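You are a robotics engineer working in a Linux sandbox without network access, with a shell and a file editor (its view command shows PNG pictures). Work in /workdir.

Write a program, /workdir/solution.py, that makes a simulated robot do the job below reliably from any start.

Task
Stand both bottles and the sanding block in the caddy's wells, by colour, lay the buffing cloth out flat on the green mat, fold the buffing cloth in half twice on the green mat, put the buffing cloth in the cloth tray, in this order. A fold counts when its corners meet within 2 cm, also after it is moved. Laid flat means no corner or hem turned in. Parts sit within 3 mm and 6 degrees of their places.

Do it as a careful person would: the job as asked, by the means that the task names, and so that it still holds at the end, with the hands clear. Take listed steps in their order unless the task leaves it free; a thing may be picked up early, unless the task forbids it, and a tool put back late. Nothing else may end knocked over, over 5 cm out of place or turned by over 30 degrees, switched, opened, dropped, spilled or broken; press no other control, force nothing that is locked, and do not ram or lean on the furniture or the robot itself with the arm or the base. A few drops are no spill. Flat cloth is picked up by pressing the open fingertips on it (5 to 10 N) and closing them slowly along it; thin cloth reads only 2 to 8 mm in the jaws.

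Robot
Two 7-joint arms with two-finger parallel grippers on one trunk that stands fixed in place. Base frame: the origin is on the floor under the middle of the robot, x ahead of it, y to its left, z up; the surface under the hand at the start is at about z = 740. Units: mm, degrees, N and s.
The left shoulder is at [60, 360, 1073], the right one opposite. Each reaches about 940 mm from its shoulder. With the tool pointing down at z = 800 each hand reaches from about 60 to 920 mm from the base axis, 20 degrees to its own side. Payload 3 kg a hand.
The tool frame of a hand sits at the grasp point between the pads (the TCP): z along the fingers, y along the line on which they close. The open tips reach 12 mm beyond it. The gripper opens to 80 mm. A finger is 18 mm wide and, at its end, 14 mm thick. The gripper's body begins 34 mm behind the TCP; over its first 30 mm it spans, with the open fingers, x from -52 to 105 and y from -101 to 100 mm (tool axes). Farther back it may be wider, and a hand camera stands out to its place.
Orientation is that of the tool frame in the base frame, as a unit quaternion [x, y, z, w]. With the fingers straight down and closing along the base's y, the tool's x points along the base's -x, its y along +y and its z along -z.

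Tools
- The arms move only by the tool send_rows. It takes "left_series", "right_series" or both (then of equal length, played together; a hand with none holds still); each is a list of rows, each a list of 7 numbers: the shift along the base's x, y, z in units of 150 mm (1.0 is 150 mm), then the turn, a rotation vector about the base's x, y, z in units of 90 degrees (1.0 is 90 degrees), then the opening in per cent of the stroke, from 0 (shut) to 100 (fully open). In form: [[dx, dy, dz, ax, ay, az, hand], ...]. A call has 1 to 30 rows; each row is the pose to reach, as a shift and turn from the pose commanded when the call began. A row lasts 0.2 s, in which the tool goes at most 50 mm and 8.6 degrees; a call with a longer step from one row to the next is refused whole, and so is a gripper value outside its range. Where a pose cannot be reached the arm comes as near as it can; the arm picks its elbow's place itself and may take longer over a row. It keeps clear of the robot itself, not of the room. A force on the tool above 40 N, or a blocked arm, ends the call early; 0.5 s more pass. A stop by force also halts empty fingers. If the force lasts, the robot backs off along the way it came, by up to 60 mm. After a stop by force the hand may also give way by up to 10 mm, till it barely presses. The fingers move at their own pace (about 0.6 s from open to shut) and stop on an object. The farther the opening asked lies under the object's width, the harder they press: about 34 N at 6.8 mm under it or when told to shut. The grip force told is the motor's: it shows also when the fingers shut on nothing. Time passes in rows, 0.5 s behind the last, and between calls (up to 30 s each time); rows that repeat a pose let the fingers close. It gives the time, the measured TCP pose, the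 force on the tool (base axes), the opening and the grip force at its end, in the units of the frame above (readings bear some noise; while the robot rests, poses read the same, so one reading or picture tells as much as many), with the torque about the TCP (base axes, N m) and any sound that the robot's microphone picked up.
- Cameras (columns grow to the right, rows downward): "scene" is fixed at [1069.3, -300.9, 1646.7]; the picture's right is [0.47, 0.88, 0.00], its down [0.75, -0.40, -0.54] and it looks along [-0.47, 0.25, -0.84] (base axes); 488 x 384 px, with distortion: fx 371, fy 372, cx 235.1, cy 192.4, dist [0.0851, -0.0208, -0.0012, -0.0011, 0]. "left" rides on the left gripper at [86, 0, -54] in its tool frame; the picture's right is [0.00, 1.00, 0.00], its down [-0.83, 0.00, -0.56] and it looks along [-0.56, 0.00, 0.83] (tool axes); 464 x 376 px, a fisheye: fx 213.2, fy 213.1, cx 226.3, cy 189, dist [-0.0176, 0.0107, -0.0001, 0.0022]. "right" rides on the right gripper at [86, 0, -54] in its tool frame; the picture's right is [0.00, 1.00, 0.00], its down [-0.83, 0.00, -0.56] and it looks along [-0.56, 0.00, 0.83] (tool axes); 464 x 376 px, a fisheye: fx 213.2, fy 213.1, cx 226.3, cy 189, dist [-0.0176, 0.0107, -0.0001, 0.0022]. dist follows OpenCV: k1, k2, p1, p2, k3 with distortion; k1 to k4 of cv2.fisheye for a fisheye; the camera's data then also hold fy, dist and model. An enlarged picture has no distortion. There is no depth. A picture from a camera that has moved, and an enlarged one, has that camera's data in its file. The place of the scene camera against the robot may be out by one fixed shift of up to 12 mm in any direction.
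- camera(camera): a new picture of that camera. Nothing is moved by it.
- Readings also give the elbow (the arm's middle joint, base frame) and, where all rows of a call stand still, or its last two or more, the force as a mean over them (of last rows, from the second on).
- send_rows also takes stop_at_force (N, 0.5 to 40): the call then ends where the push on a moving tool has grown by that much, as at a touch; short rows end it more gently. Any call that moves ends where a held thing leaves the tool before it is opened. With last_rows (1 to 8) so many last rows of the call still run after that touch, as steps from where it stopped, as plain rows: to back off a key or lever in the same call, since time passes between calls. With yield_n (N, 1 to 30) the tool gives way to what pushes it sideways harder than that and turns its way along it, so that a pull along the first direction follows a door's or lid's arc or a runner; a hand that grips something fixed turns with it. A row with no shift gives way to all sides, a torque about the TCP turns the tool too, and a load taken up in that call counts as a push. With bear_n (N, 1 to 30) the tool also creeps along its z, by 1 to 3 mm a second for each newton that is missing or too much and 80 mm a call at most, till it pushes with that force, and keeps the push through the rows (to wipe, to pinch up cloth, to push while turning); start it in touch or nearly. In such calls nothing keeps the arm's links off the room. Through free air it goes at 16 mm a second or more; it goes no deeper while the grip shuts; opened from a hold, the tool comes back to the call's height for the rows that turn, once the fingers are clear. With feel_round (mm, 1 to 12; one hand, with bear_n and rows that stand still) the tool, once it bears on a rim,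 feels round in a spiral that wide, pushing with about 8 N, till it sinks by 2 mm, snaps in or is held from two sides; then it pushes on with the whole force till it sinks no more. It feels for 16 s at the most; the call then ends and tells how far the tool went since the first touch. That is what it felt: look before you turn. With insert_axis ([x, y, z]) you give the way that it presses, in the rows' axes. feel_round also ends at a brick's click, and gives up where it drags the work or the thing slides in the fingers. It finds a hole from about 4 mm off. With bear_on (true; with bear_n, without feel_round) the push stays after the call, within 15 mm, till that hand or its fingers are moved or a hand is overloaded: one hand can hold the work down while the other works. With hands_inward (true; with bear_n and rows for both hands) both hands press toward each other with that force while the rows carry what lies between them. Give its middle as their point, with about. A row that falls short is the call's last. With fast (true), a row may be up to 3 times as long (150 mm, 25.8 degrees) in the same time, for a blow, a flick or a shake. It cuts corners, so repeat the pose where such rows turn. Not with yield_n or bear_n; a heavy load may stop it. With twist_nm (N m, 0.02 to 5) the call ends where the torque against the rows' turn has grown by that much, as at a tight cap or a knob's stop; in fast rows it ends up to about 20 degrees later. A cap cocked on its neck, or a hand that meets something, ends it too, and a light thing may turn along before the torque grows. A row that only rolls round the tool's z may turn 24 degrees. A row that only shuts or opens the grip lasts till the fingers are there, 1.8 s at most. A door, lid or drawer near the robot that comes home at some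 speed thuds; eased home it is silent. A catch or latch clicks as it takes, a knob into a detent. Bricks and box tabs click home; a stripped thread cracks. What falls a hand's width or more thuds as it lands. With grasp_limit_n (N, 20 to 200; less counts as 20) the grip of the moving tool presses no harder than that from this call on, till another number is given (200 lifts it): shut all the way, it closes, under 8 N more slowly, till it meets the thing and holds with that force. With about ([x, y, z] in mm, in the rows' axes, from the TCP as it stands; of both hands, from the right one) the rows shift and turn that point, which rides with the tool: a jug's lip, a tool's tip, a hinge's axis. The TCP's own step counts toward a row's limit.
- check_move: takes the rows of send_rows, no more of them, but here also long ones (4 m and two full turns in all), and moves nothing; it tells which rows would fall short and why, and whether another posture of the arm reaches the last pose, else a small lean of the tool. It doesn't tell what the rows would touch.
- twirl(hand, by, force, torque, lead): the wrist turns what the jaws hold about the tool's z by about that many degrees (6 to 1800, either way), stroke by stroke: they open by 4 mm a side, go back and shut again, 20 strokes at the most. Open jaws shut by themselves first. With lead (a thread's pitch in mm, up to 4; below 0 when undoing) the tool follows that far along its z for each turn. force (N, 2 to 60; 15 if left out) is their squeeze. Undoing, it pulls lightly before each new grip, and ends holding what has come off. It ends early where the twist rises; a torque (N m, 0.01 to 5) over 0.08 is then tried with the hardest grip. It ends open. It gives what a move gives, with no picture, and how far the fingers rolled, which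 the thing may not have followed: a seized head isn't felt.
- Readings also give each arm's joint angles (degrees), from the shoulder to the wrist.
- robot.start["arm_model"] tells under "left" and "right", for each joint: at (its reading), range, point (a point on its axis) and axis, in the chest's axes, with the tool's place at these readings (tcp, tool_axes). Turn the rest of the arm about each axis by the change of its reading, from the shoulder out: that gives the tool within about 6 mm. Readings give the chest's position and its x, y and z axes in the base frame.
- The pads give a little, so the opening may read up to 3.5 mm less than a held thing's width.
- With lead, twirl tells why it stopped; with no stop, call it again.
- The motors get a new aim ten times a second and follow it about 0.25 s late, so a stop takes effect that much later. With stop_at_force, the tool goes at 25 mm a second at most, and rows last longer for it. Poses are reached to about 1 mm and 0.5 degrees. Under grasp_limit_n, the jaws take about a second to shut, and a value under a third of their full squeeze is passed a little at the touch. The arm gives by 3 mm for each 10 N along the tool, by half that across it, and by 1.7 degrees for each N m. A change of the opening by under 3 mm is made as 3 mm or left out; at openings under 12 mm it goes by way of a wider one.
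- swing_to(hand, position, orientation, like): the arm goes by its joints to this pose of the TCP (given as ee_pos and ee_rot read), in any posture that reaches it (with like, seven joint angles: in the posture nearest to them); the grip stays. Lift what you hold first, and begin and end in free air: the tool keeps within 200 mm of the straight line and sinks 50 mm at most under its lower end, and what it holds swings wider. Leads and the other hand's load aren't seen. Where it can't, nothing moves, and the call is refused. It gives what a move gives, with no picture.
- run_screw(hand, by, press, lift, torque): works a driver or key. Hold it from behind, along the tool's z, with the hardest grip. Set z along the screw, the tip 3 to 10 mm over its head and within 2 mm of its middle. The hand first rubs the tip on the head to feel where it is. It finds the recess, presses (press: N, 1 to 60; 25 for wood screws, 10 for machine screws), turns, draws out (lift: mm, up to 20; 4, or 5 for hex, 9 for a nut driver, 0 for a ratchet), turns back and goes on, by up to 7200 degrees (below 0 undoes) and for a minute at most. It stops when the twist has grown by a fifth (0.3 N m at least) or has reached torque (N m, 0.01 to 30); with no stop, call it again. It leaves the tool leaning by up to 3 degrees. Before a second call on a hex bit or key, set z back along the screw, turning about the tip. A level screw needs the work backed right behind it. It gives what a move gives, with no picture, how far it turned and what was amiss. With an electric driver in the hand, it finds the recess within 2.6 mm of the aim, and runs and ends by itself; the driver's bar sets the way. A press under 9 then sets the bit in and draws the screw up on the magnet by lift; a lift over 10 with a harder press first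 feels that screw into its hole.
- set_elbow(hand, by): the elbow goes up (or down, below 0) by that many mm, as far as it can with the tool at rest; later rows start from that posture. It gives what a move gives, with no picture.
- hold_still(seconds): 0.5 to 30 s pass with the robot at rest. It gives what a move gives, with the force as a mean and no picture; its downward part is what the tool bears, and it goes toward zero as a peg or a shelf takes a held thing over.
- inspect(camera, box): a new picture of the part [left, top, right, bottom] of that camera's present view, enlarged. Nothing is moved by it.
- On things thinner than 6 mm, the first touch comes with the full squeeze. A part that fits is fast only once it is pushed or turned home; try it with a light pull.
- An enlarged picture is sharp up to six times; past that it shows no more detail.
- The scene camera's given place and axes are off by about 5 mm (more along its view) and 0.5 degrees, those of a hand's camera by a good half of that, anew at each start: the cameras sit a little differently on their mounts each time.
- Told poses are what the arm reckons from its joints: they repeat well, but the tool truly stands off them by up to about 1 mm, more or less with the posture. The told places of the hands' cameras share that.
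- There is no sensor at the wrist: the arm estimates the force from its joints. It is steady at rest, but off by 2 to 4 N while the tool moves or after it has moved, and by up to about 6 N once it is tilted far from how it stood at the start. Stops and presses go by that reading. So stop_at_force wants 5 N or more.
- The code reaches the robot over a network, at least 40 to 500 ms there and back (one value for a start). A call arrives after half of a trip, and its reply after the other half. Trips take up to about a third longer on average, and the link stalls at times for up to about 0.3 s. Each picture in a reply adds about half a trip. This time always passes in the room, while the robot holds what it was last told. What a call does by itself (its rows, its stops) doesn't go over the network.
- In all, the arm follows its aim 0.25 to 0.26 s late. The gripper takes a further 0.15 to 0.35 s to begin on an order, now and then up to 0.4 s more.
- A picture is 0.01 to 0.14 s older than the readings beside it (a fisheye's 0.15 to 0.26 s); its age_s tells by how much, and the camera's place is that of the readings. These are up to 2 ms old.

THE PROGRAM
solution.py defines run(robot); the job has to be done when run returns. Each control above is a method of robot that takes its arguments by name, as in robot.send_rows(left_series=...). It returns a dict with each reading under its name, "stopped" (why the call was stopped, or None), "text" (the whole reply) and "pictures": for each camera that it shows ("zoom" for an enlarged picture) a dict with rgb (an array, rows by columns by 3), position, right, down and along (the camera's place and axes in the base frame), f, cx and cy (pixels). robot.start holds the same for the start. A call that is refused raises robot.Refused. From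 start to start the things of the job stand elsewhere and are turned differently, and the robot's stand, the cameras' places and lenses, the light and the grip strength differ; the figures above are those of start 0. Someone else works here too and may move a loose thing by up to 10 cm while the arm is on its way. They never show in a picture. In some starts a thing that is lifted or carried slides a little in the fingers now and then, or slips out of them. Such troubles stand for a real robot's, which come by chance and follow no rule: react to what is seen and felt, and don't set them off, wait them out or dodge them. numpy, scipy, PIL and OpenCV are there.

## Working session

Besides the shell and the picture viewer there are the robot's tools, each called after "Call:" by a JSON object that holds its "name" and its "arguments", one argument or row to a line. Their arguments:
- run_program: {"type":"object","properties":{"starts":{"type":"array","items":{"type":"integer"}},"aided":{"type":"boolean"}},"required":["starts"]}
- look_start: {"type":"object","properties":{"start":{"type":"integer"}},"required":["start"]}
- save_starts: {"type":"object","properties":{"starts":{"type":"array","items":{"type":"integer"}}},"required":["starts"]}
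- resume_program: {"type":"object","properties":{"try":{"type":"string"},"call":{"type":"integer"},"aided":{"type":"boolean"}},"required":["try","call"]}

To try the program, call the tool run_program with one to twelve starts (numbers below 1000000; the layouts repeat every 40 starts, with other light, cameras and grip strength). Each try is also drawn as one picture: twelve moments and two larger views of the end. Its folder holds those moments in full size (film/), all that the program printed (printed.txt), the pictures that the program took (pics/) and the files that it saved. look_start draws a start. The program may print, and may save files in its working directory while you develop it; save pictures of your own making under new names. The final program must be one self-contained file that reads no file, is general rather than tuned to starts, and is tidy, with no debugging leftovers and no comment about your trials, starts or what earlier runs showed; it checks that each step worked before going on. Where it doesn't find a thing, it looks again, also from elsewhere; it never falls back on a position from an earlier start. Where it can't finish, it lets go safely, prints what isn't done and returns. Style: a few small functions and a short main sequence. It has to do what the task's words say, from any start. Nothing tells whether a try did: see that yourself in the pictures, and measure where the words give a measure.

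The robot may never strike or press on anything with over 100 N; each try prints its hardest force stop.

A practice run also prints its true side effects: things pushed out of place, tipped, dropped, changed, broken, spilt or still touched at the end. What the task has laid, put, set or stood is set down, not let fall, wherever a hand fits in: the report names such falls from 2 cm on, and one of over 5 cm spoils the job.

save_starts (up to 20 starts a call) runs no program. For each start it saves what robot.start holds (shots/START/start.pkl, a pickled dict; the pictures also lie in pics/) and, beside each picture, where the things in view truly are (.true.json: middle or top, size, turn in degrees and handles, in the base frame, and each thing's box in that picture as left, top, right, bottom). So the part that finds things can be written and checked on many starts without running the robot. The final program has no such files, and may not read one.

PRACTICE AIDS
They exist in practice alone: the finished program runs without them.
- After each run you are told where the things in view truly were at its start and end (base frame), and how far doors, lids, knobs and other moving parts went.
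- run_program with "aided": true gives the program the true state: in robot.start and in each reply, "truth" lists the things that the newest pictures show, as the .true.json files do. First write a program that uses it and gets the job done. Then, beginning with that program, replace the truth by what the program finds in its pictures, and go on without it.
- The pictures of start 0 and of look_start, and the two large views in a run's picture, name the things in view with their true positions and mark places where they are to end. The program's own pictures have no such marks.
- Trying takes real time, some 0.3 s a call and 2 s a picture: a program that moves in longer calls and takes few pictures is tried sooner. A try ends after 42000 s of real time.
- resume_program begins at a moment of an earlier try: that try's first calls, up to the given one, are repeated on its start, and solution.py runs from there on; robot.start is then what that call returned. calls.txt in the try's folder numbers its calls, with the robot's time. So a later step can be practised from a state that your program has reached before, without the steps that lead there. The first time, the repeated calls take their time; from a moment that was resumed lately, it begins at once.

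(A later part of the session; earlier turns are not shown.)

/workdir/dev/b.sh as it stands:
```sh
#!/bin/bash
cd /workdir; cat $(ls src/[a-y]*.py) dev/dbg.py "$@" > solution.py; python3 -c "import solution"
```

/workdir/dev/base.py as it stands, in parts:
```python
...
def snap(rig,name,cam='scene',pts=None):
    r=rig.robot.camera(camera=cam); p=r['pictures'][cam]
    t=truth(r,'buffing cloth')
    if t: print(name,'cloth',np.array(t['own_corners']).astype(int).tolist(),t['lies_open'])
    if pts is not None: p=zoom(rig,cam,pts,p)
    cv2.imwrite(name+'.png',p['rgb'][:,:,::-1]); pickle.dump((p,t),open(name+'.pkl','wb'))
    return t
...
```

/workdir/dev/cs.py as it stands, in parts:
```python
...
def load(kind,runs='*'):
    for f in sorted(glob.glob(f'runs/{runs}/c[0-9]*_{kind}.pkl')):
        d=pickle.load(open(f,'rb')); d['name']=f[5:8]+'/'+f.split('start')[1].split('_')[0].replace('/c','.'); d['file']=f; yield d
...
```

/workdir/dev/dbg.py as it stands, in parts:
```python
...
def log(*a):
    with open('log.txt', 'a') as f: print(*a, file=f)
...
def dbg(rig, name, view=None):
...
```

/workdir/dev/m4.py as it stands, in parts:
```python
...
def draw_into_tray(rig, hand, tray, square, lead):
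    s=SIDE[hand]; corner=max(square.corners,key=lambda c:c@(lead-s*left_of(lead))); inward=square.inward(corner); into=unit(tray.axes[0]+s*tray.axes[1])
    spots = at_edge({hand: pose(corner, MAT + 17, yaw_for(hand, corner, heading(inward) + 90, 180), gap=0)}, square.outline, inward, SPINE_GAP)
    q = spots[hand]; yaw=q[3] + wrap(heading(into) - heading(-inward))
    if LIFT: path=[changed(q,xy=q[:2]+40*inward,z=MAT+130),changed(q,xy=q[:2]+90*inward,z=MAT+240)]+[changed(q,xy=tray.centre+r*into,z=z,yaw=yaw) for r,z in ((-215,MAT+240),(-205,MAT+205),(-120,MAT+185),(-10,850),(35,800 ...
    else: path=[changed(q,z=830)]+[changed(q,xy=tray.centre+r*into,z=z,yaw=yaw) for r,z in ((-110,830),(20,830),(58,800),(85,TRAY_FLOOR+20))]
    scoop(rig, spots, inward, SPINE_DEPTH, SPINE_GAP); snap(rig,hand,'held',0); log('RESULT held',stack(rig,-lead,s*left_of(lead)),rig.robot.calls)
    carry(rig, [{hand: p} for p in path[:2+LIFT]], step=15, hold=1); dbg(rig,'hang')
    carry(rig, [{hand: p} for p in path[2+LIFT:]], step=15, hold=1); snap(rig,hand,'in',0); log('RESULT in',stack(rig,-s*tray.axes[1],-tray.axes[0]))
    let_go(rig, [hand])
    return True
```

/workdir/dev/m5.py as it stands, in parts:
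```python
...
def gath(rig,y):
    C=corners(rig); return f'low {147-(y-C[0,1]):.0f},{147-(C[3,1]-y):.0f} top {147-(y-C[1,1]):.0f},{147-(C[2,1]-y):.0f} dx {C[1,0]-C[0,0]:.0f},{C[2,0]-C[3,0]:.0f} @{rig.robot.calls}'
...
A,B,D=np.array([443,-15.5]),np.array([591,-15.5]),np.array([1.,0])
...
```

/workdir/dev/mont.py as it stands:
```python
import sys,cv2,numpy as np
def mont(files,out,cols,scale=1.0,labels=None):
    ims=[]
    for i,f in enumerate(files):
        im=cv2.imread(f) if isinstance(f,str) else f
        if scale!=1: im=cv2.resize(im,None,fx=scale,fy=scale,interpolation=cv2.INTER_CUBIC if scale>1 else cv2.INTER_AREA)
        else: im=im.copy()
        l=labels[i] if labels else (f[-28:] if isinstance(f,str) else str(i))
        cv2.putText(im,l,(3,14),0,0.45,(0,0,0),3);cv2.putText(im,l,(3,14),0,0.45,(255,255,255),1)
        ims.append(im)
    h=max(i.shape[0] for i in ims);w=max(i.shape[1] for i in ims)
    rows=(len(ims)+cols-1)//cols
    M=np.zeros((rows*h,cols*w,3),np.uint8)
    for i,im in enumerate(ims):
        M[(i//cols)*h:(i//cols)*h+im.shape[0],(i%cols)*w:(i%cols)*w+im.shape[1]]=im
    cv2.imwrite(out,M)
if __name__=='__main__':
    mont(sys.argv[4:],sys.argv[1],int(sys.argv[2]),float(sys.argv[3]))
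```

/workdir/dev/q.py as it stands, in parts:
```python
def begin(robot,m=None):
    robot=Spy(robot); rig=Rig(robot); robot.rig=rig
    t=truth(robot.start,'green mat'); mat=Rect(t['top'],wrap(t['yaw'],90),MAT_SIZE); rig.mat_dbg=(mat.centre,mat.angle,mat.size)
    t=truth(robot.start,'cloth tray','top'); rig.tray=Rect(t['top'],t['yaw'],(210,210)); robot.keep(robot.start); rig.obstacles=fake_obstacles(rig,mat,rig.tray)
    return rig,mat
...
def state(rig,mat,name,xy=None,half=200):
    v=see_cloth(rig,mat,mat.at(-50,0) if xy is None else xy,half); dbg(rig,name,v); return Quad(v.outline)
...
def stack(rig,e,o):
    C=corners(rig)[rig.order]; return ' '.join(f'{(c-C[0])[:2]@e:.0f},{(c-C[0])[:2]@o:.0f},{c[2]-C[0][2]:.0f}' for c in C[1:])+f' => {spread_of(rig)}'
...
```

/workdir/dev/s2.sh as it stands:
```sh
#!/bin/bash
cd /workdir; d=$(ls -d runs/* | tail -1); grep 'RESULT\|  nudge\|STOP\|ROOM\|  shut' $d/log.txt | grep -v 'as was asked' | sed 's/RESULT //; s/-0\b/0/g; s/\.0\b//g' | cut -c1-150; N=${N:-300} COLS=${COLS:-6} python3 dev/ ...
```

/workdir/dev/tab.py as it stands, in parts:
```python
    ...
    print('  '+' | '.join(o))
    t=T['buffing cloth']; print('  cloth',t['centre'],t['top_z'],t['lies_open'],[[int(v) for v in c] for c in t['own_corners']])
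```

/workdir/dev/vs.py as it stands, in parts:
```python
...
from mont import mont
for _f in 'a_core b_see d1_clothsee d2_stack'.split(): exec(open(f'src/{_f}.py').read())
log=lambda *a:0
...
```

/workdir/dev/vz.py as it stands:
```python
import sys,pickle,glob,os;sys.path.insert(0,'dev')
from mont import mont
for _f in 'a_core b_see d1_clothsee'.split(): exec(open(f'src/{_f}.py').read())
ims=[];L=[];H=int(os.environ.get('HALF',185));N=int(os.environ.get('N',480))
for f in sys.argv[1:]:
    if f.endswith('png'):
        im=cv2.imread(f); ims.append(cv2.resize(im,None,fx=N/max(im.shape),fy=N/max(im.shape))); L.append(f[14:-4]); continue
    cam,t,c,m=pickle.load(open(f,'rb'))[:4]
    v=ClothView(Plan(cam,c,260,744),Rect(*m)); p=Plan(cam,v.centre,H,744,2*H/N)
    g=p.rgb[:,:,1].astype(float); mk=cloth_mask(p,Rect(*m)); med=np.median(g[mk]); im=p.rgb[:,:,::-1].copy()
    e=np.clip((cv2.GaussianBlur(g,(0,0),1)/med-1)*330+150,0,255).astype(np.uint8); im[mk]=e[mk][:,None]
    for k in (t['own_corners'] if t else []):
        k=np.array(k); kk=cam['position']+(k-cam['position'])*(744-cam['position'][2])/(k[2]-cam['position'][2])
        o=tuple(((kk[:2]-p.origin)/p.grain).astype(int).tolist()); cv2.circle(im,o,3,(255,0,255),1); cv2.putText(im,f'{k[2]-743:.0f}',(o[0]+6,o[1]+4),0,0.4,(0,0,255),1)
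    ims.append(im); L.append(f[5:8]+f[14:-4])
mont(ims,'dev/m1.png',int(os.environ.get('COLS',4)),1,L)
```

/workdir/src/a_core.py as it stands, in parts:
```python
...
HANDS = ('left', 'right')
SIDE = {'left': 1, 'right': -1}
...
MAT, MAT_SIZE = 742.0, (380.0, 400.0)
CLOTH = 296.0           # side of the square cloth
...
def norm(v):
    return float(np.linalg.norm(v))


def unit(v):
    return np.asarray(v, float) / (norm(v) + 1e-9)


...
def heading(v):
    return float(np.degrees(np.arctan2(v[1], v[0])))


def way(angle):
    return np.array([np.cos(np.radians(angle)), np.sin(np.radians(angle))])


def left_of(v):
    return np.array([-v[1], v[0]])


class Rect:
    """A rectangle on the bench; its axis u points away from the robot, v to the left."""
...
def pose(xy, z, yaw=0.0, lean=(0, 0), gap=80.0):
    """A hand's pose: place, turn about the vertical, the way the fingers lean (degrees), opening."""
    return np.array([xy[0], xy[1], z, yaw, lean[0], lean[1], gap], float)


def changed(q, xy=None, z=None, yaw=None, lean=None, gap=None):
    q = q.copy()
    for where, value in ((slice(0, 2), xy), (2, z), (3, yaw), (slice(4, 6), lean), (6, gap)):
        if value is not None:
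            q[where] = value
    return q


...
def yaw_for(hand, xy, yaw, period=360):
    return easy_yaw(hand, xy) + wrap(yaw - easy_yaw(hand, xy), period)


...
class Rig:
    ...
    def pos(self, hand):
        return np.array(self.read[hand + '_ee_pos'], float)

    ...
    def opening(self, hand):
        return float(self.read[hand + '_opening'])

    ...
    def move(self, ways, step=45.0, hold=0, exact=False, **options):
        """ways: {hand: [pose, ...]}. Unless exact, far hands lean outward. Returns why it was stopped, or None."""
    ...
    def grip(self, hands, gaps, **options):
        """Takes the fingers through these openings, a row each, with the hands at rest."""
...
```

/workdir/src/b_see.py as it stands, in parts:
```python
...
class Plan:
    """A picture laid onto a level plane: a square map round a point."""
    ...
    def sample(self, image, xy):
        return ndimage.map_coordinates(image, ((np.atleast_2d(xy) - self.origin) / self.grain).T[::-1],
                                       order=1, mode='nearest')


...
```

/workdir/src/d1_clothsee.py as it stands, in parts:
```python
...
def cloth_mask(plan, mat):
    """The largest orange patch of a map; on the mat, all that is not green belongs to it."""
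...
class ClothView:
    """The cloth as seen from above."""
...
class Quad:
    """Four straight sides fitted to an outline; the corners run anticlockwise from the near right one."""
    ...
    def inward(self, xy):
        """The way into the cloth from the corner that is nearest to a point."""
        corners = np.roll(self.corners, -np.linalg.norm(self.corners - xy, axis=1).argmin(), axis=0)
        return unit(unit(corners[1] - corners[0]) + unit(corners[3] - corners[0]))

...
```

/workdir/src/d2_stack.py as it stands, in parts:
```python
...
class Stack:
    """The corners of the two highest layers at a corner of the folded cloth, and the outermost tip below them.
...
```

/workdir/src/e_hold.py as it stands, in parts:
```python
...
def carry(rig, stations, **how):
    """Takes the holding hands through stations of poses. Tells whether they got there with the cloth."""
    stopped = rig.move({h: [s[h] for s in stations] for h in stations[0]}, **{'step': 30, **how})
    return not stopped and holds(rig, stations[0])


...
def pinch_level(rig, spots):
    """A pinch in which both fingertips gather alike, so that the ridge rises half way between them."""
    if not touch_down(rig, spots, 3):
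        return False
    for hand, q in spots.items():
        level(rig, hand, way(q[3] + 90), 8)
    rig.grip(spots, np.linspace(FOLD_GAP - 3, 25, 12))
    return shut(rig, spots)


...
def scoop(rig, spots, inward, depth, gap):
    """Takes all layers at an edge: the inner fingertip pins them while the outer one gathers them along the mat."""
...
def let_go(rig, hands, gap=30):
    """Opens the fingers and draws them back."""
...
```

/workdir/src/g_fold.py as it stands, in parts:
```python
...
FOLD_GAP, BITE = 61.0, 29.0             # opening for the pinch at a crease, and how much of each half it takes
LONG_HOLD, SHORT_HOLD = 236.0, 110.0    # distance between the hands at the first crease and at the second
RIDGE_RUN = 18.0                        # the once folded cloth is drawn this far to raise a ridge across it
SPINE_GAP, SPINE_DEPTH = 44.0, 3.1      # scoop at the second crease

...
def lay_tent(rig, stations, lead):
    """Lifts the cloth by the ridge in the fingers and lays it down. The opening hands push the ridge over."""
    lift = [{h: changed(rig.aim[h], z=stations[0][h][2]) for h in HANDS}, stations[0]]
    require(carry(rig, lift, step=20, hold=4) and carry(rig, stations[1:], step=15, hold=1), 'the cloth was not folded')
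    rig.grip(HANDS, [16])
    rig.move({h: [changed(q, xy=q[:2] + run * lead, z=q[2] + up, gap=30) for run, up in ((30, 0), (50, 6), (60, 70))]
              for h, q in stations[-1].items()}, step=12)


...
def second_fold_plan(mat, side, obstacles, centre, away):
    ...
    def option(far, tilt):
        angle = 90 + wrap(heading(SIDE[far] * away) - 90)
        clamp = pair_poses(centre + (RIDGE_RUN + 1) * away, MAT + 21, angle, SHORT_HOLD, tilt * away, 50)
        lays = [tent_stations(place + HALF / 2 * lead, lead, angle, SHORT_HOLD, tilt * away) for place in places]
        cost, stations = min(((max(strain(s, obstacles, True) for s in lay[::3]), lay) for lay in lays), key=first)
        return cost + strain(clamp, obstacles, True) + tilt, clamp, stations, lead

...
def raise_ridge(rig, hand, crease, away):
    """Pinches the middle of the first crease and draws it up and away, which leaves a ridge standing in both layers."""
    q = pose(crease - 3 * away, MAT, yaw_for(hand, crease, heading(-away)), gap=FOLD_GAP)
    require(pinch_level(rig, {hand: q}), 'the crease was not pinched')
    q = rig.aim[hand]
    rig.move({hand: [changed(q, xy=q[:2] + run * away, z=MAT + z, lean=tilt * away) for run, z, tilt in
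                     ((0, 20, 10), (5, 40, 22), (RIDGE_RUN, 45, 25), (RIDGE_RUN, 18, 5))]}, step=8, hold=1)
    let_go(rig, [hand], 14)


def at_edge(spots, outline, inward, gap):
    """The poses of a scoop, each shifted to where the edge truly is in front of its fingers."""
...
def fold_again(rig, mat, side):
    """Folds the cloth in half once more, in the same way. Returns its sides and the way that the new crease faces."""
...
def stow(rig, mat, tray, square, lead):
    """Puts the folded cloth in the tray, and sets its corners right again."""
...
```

```bash
cd /workdir; COLS=3 N=330 dev/s2.sh
```

```text
  shut [1.5] call 15
0_20_10 low 0,2 top 8,2 dx 2,-1 @18
5_40_20 low 6,4 top 12,6 dx 1,-2 @20
15_50_20 low 12,12 top 18,16 dx 2,0 @22
30_55_20 low 20,22 top 26,26 dx 2,0 @24
45_60_20 low 26,32 top 32,36 dx 3,1 @26
45_45_10 low 26,32 top 32,36 dx 3,1 @28
```

View /workdir/dev/m1.png

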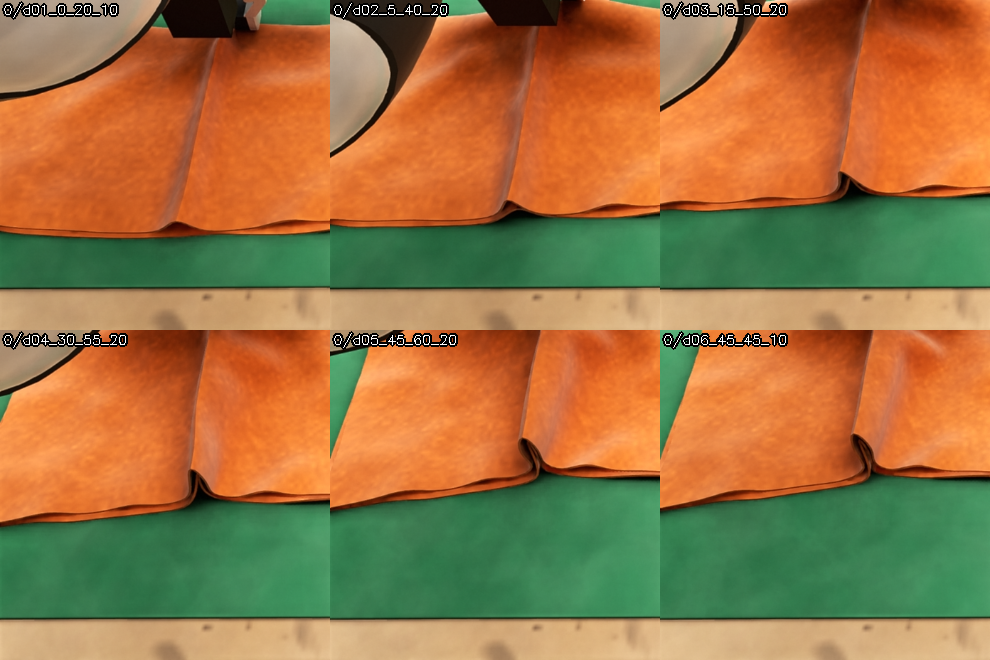

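```bash
cd /workdir; python3 - <<'E'
import sys; sys.path.insert(0,'dev'); from ed import *
sub('g_fold','RIDGE_RUN = 18.0  ','RIDGE_GAP, RIDGE_RUN = 33.0, 31.0  ')
sub('g_fold','heading(-away)), gap=FOLD_GAP)','heading(-away)), gap=RIDGE_GAP)')
sub('g_fold','((0, 20, 10), (5, 40, 22), (RIDGE_RUN, 45, 25), (RIDGE_RUN, 18, 5))','((0, 20, 10), (5, 40, 20), (15, 50, 20), (RIDGE_RUN, 55, 20), (RIDGE_RUN, 34, 5))')
sub('e_hold','np.linspace(FOLD_GAP - 3, 25, 12)','np.arange(q[6] - 3, 20, -3)')
sub('g_fold','''    rig.grip(HANDS, [16])
    rig.move({h: [changed(q, xy=q[:2] + run * lead, z=q[2] + up, gap=30) for run, up in ((30, 0), (50, 6), (60, 70))]
''','''    rig.grip(HANDS, [20])
    rig.move({h: [changed(q, xy=q[:2] + run * lead, z=q[2] + up, gap=76) for run, up in ((20, 4), (28, 25), (28, 70))]
''')
E
cat > dev/m6.py <<'E'
def match_stack(rig, square, corner, floor, lowest):
    s=Stack(rig, corner, square.inward(corner), floor); return np.array([s.top,*s.below])
def dbg_ridge(rig,mat,strip,away): state(rig,mat,'ridge'); log('RESULT ridge',gath(rig,A[1]))
def dbg_clamp(rig,away):
    snap(rig,min(HANDS,key=lambda h:rig.pos(h)[:2]@away),'clamp',35); log('RESULT clamp',[rig.opening(h) for h in HANDS],gath(rig,A[1]))
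def run(robot):
    rig,mat=begin(robot); side=rig.side=1; rig.order=[0,1,2,3]; rig.top=[1,2]
    rig.mount=MOUNT
    square,lead=fold_again(rig,mat,side); stow(rig,mat,rig.tray,square,lead)
E
grep '^mat' runs/125_start0/log.txt | python3 -c "
import sys,re
print('MOUNT={'+','.join(repr(l.split()[1])+':np.array('+l[l.rindex('['):].strip()+')' for l in sys.stdin)+'}')" >> dev/m5.py
sed -i 's/(85,TRAY_FLOOR/(74,TRAY_FLOOR/g; s/(20,830),(58,800)/(10,830),(48,800)/' dev/m4.py
dev/b.sh dev/q.py dev/m4.py dev/m5.py dev/m6.py
```

```text
(no output)
```

Call:
{"name": "resume_program", "arguments": {
  "try": "125_start0",
  "call": 111,
  "aided": true
}}

```text
start 0: the program ran to its end; ended at 398 s after 62 calls; force stops 0; side effects: none; picture: runs/149_start0/film.png
truly, at the start (base frame, mm): polish bottle middle [852.0, -316.0, 790.0], turned -155.0 degrees; sealant bottle middle [525.0, -319.0, 786.0], turned 58.0 degrees; sanding block middle [676.0, -437.0, 763.0], turned -91.0 degrees; buffing cloth middle [568.0, 45.0, 763.0], its own corners [[608.0, -19.0, 743.0], [663.0, 52.0, 767.0], [519.0, 28.0, 743.0], [504.0, -41.0, 753.0]], 22% lying open; green mat top [609.0, -15.0, 742.0], turned 90.0 degrees; cloth tray top [691.0, 353.0, 744.0], turned 73.0 degrees; polishing caddy middle [680.0, -285.0, 754.0], turned -180.0 degrees; red plug middle [583.0, -530.0, 746.0], turned 90.0 degrees; right lamp cluster middle [485.0, -601.0, 804.0], turned 90.0 degrees; red plug middle [583.0, -580.0, 746.0], turned 90.0 degrees; red test lead middle [702.0, -555.0, 742.0]; cloth tray middle [691.0, 353.0, 752.0], turned 73.0 degrees; blue plug middle [583.0, -630.0, 746.0], turned 90.0 degrees; blue plug middle [583.0, -680.0, 746.0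], turned 90.0 degrees
truly, at the end (base frame, mm): polish bottle middle [852.0, -316.0, 790.0], turned -155.0 degrees; sealant bottle middle [525.0, -319.0, 786.0], turned 58.0 degrees; sanding block middle [676.0, -437.0, 763.0], turned -91.0 degrees; buffing cloth middle [694.0, 335.0, 750.0], its own corners [[633.0, 266.0, 755.0], [629.0, 282.0, 750.0], [598.0, 281.0, 745.0], [616.0, 270.0, 757.0]], 29% lying open; green mat top [609.0, -15.0, 742.0], turned 90.0 degrees; cloth tray top [691.0, 353.0, 744.0], turned 73.0 degrees; cloth tray middle [691.0, 353.0, 752.0], turned 73.0 degrees; right lamp cluster middle [485.0, -601.0, 804.0], turned 90.0 degrees
```

```bash
cd /workdir; COLS=5 N=260 dev/s2.sh 'ridge|clamp|d0[3-9]_s|d1._s'
```

```text
shape [150. 293.] 8 6 call 6
plan2 108 call 6
  shut [1.7] call 14
ridge low 26,26 top 34,30 dx 2,0 @20
clamp [3.2, 4.2] low 30,30 top 48,46 dx -2,-7 @25
shape [150. 161.] 13 11 call 34
square -17,5,0 -20,12,-3 0,-3,-3 =25/25 | given 4,12 seen 0,2,2(39) 0,1,2(82) -17,6,3(95) @ 38
apart 16.9
shape [150. 161.] 13 10 call 40
  STOP call 48 stopped in row 11 (left hand): the held thing left the tool; the commanded pose is now the measured one
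  shut [2.7] call 49
held -17,4,0 -20,18,-4 0,4,-4 => (27, 27) 50
in -15,9,-4 -4,38,-10 1,17,3 => (38, 39)
shape [155. 166.] 19 16 call 58
in tray [ 11. -18.] -6 7
WOULD FAIL the cloth does not lie in the tray
tray -15,7,-5 -9,37,-10 -1,17,2 =38/39 | given 9,39 seen -9,43,3(66) -7,22,3(84) -16,8,-3(87) @ 62
apart 18.5
```

View /workdir/dev/m1.png

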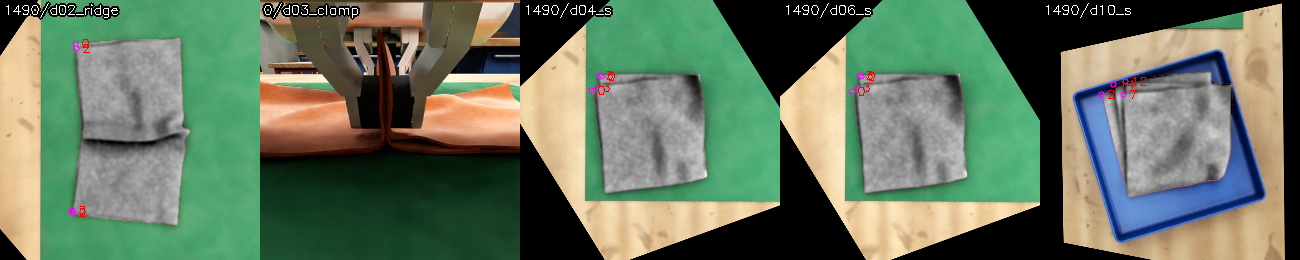

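```bash
cd /workdir; python3 - <<'E'
import sys; sys.path.insert(0,'dev'); from ed import *
sub('g_fold','MAT + 21, angle, SHORT_HOLD','MAT + CLAMP_Z, angle, SHORT_HOLD')
sub('g_fold','SPINE_GAP, SPINE_DEPTH =','CLAMP_Z = 31\nSPINE_GAP, SPINE_DEPTH =')
E
cat > dev/m7.py <<'E'
LIFT=1
def raise_ridge(*a): pass
def dbg_ridge(*a): pass
_fs=folded_shape
def folded_shape(rig,mat,xy,long):
    if long<CLOTH: return _fs(rig,mat,xy,long)
    class S: middles=np.array([A,B+[1,0],A,A-[1,0]]); centre=(A+B)/2
    return S
E
dev/b.sh dev/q.py dev/m4.py dev/m5.py dev/m6.py dev/m7.py
```

```text
(no output)
```

Call:
{"name": "resume_program", "arguments": {
  "try": "149_start0",
  "call": 131,
  "aided": true
}}

```text
start 0: the program ran to its end; ended at 408 s after 49 calls; force stops 0; side effects: none; picture: runs/150_start0/film.png
truly, at the start (base frame, mm): polish bottle middle [852.0, -316.0, 790.0], turned -155.0 degrees; sealant bottle middle [525.0, -319.0, 786.0], turned 58.0 degrees; sanding block middle [676.0, -437.0, 763.0], turned -91.0 degrees; buffing cloth middle [568.0, 45.0, 763.0], its own corners [[608.0, -19.0, 743.0], [663.0, 52.0, 767.0], [519.0, 28.0, 743.0], [504.0, -41.0, 753.0]], 22% lying open; green mat top [609.0, -15.0, 742.0], turned 90.0 degrees; cloth tray top [691.0, 353.0, 744.0], turned 73.0 degrees; polishing caddy middle [680.0, -285.0, 754.0], turned -180.0 degrees; red plug middle [583.0, -530.0, 746.0], turned 90.0 degrees; right lamp cluster middle [485.0, -601.0, 804.0], turned 90.0 degrees; red plug middle [583.0, -580.0, 746.0], turned 90.0 degrees; red test lead middle [702.0, -555.0, 742.0]; cloth tray middle [691.0, 353.0, 752.0], turned 73.0 degrees; blue plug middle [583.0, -630.0, 746.0], turned 90.0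 degrees; blue plug middle [583.0, -680.0, 746.0], turned 90.0 degrees
truly, at the end (base frame, mm): polish bottle middle [852.0, -316.0, 790.0], turned -155.0 degrees; sealant bottle middle [525.0, -319.0, 786.0], turned 58.0 degrees; sanding block middle [676.0, -437.0, 763.0], turned -91.0 degrees; buffing cloth middle [689.0, 356.0, 752.0], its own corners [[611.0, 293.0, 749.0], [601.0, 323.0, 746.0], [595.0, 326.0, 745.0], [607.0, 298.0, 749.0]], 27% lying open; green mat top [609.0, -15.0, 742.0], turned 90.0 degrees; cloth tray top [691.0, 353.0, 744.0], turned 73.0 degrees; cloth tray middle [691.0, 353.0, 752.0], turned 73.0 degrees; right lamp cluster middle [485.0, -601.0, 804.0], turned 90.0 degrees
```

```bash
cd /workdir; COLS=5 N=260 dev/s2.sh 'hang|clamp|d0[2789]_s|_in'
```

```text
plan2 110 call 3
clamp [2.3, 3.8] low 28,30 top 36,32 dx 3,0 @8
shape [152. 157.] 11 9 call 17
square -10,2,1 -13,-5,-2 -1,-14,-2 =18/18 | given 4,4 seen -1,0,2(43) -1,0,1(78) -10,2,3(96) @ 22
apart 10.1
shape [152. 157.] 11 9 call 25
  shut [4.2] call 34
held -10,1,1 -11,-5,-3 0,-13,-3 => (17, 18) 35
in -27,19,-2 -27,26,-4 -3,6,0 => (37, 37)
shape [152. 163.] 23 18 call 45
in tray [0.  3.] 13 -6
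tray -25,19,-3 -26,26,-4 -3,5,0 =37/37 | given 2,27 seen -11,22,8(-33) 0,1,1(79) -25,21,1(92) @ 49
apart 31.8
WOULD FAIL the corners of the folded cloth are 32 mm apart
```

View /workdir/dev/m1.png

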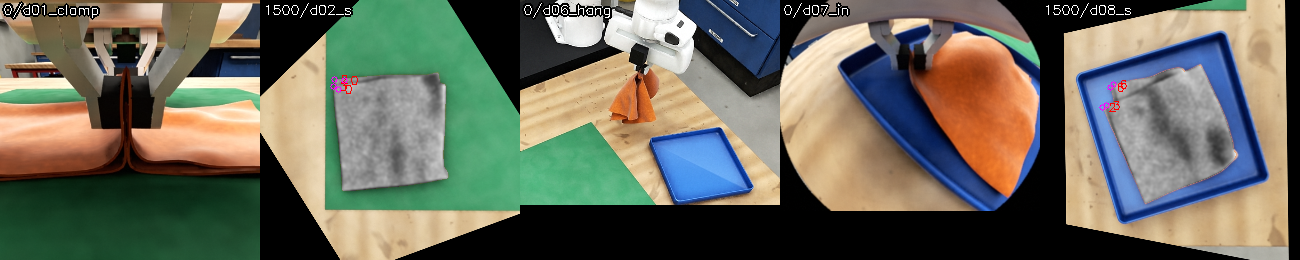

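```bash
cd /workdir; cat > dev/m4.py <<'E'
TOW,TOW_Z=88,72
def tow_path(start, lead, goal, goal_lead):
    """The places of the middle of a towed cloth along a smooth curve, and its headings."""
    reach = norm(goal - start) / 3
    knots = np.array([start, start + reach * lead, goal - reach * goal_lead, goal])
    t = np.linspace(0, 1, 25)[:, None]
    places = sum(w * t ** i * (1 - t) ** (3 - i) * k for i, (w, k) in enumerate(zip((1, 3, 3, 1), knots)))
    return places, np.unwrap([heading(v) for v in np.gradient(places, axis=0, edge_order=2)], period=360)
def draw_into_tray(rig, hand, tray, square, lead):
    s=SIDE[hand]; corner=max(square.corners,key=lambda c:c@(lead-s*left_of(lead))); inward=square.inward(corner); into=unit(tray.axes[0]+s*tray.axes[1])
    spots = at_edge({hand: pose(corner, MAT + 17, yaw_for(hand, corner, heading(inward) + 90, 180), gap=0)}, square.outline, inward, SPINE_GAP)
    q = spots[hand]
    P,H=tow_path(square.centre+18*inward,-inward,tray.centre-12*into,into)
    Z=np.interp(np.linalg.norm(P-P[-1],axis=1),(0,70,norm(P[0]-P[-1])-50,norm(P[0]-P[-1])),(22,TOW_Z,TOW_Z,35))
    path=[changed(q,xy=p+(TOW-(z-22)/4)*way(h),z=MAT+z,yaw=q[3]+h-H[0]) for p,h,z in zip(P,H,Z)]
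    scoop(rig, spots, inward, SPINE_DEPTH, SPINE_GAP)
    for k in (0,8,16):
        carry(rig, [{hand: p} for p in path[k:k+9]], step=20, hold=1); dbg(rig,'hang'); l=way(H[k+8]+s*45); log('RESULT tow',round(H[k+8]),stack(rig,-l,s*left_of(l)),rig.robot.calls)
    let_go(rig, [hand])
    return True
E
cat > dev/m7.py <<'E'
def run(robot):
    rig,mat=begin(robot); side=rig.side=1; rig.order=[0,1,2,3]; rig.top=[1,2]
    rig.mount=MOUNT
    class S: centre=np.array([520,70.])
    stow(rig,mat,rig.tray,S,np.array([0,1.]))
E
dev/b.sh dev/q.py dev/m4.py dev/m5.py dev/m6.py dev/m7.py
```

```text
(no output)
```

Call:
{"name": "resume_program", "arguments": {
  "try": "150_start0",
  "call": 153,
  "aided": true
}}

```text
start 0: the program ran to its end; ended at 403 s after 31 calls; force stops 0; side effects: none; picture: runs/151_start0/film.png
truly, at the start (base frame, mm): polish bottle middle [852.0, -316.0, 790.0], turned -155.0 degrees; sealant bottle middle [525.0, -319.0, 786.0], turned 58.0 degrees; sanding block middle [676.0, -437.0, 763.0], turned -91.0 degrees; buffing cloth middle [568.0, 45.0, 763.0], its own corners [[608.0, -19.0, 743.0], [663.0, 52.0, 767.0], [519.0, 28.0, 743.0], [504.0, -41.0, 753.0]], 22% lying open; green mat top [609.0, -15.0, 742.0], turned 90.0 degrees; cloth tray top [691.0, 353.0, 744.0], turned 73.0 degrees; polishing caddy middle [680.0, -285.0, 754.0], turned -180.0 degrees; red plug middle [583.0, -530.0, 746.0], turned 90.0 degrees; right lamp cluster middle [485.0, -601.0, 804.0], turned 90.0 degrees; red plug middle [583.0, -580.0, 746.0], turned 90.0 degrees; red test lead middle [702.0, -555.0, 742.0]; cloth tray middle [691.0, 353.0, 752.0], turned 73.0 degrees; blue plug middle [583.0, -630.0, 746.0], turned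 90.0 degrees; blue plug middle [583.0, -680.0, 746.0], turned 90.0 degrees
truly, at the end (base frame, mm): polish bottle middle [852.0, -316.0, 790.0], turned -155.0 degrees; sealant bottle middle [525.0, -319.0, 786.0], turned 58.0 degrees; sanding block middle [676.0, -437.0, 763.0], turned -91.0 degrees; buffing cloth middle [688.0, 361.0, 750.0], its own corners [[595.0, 320.0, 748.0], [597.0, 329.0, 749.0], [595.0, 327.0, 745.0], [601.0, 315.0, 747.0]], 25% lying open; green mat top [609.0, -15.0, 742.0], turned 90.0 degrees; cloth tray top [691.0, 353.0, 744.0], turned 73.0 degrees; cloth tray middle [691.0, 353.0, 752.0], turned 73.0 degrees; right lamp cluster middle [485.0, -601.0, 804.0], turned 90.0 degrees
```

```bash
cd /workdir; COLS=5 N=260 dev/s2.sh
```

```text
shape [152. 157.] 12 9 call 6
  shut [4.4] call 17
tow 67 -10,1,0 -10,-4,-3 1,-13,-2 => (18, 18) 19
tow 63 -10,1,1 -10,-3,-2 1,-11,-1 => (17, 17) 21
tow 28 -9,1,0 -4,2,-4 4,-7,-2 => (15, 15) 23
shape [146. 154.] 11 8 call 27
in tray [-4. 10.] 9 -5
tray -9,2,1 -6,3,-3 2,-7,-1 =15/15 | given 3,5 seen 19,22,-2(70) -3,1,0(78) -10,3,3(96) @ 31
apart 7.6
```

View /workdir/dev/m1.png

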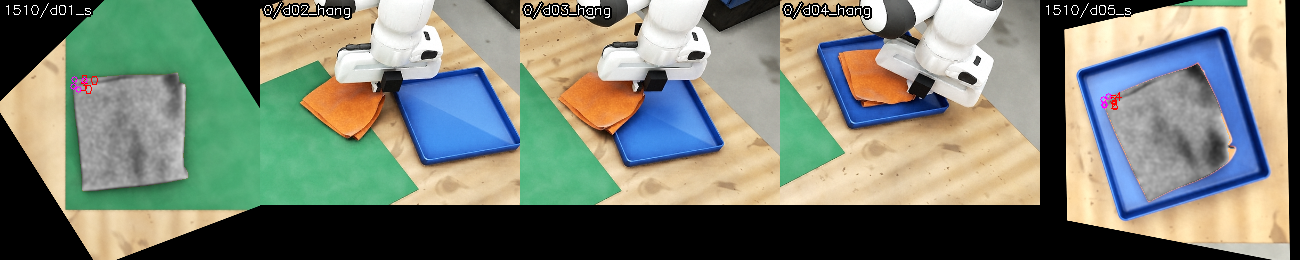

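```bash
cd /workdir; cat > dev/t18.py <<'E'
import sys,pickle,glob,os;sys.path.insert(0,'dev')
from mont import mont
for _f in 'a_core b_see d1_clothsee'.split(): exec(open(f'src/{_f}.py').read())
log=lambda *a:0
def curls(view,quad):
    green = view.plan.rgb[..., 1].astype(np.float32)
    inner = ndimage.binary_erosion(view.mask, iterations=3).astype(np.float32)
    fine, broad = (cv2.GaussianBlur(green * inner, (0, 0), s) / (cv2.GaussianBlur(inner, (0, 0), s) + 1e-6) for s in (2, 25))
    band = np.array([view.plan.sample(fine / (broad + 1), view.outline + d * view.normal) for d in range(4, 23, 3)])
    return ndimage.uniform_filter1d(np.maximum(band.max(0), 1) - band.min(0), 11, mode='wrap')
ims=[];L=[];H=175;N=270
for f in open('dev/flats.txt').read().split():
    cam,t,c,m=pickle.load(open(f,'rb'))[:4]
    v=ClothView(Plan(cam,c,260,744),Rect(*m)); p=Plan(cam,v.centre,H,744,2*H/N); q=Quad(v.outline); r=curls(v,q)
    g=p.rgb[:,:,1].astype(float); mk=cloth_mask(p,Rect(*m)); med=np.median(g[mk]); im=p.rgb[:,:,::-1].copy()
    e=np.clip((cv2.GaussianBlur(g,(0,0),1)/med-1)*330+150,0,255).astype(np.uint8); im[mk]=e[mk][:,None]
    px=lambda xy:tuple(((xy-p.origin)/p.grain).astype(int).tolist())
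    for o,n,x in list(zip(v.outline,v.normal,r))[::4]:
        if x>0.15: cv2.circle(im,px(o-7*n),2,(0,0,255) if x>0.25 else (255,0,0),-1)
    for k in t['own_corners']:
        k=np.array(k); cc=min(q.corners,key=lambda c:norm(c-k[:2])); b=np.linalg.norm(v.outline-cc,axis=1).min()
        cv2.putText(im,f'{k[2]-743:.0f}/{b:.0f}',px(k[:2]+65*unit(v.centre-k[:2])-[22,-5]),0,0.4,(0,0,255),1)
    ims.append(im); L.append(f"{t['lies_open']} {v.area/296**2:.3f} {t['top_z']}")
mont(ims,'dev/m1.png',5,1,L)
E
python3 dev/t18.py
```

```text
(no output)
```

View /workdir/dev/m1.png

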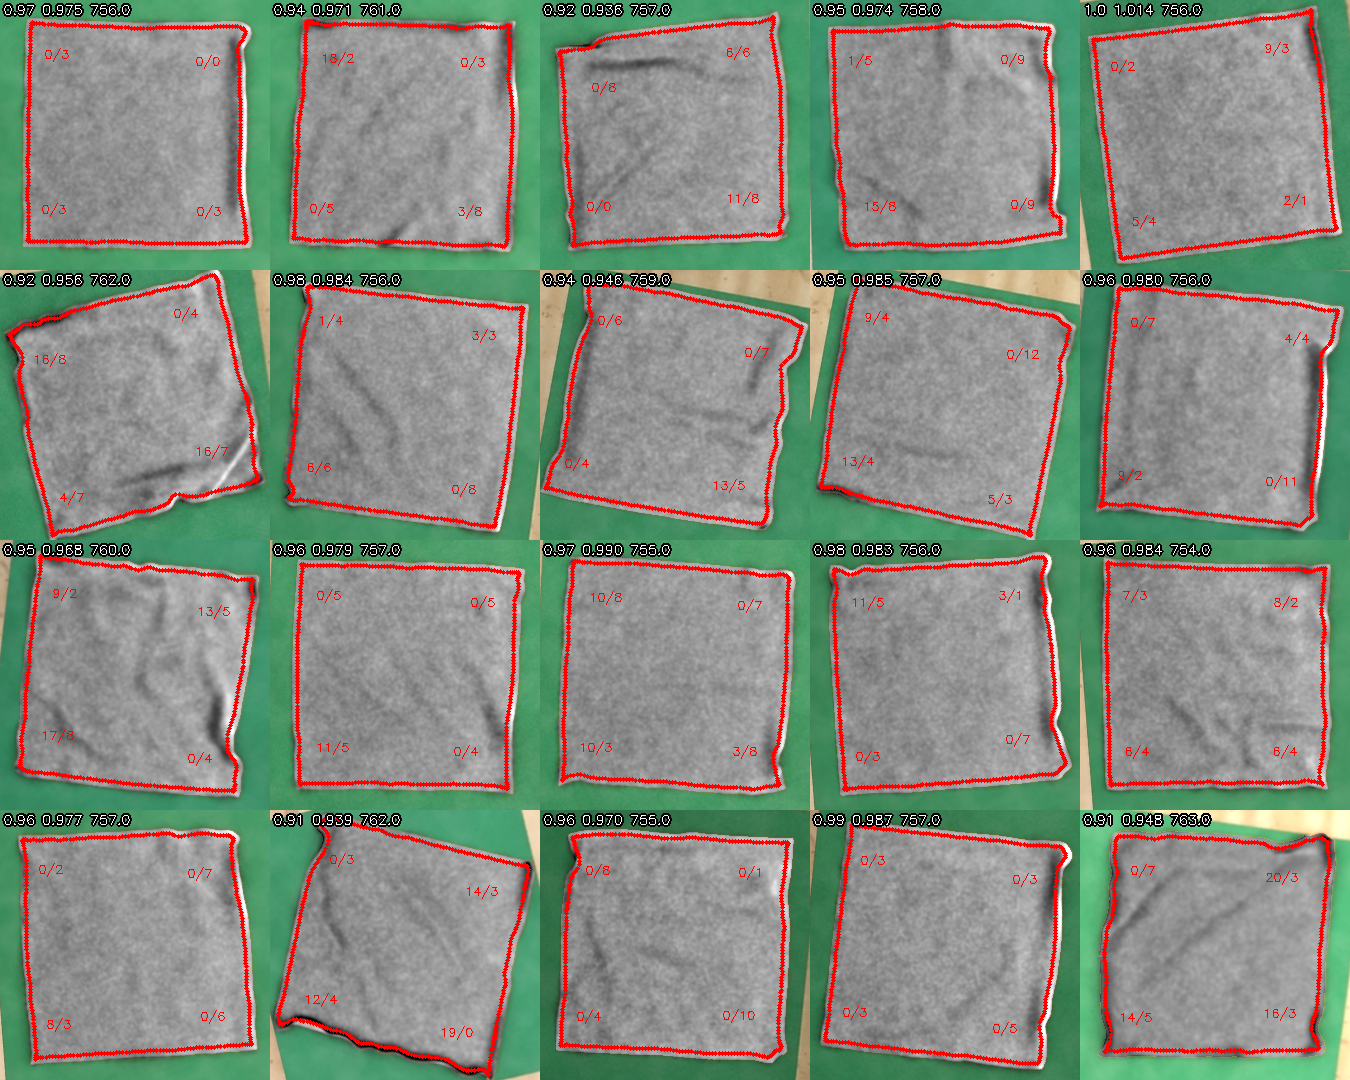

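```bash
cd /workdir; sed -i 's/view.outline + d \* view.normal/view.outline - d * view.normal/; s/px(o-7\*n)/px(o+7*n)/; s/N=270/N=220/' dev/t18.py; python3 dev/t18.py
```

```text
(no output)
```

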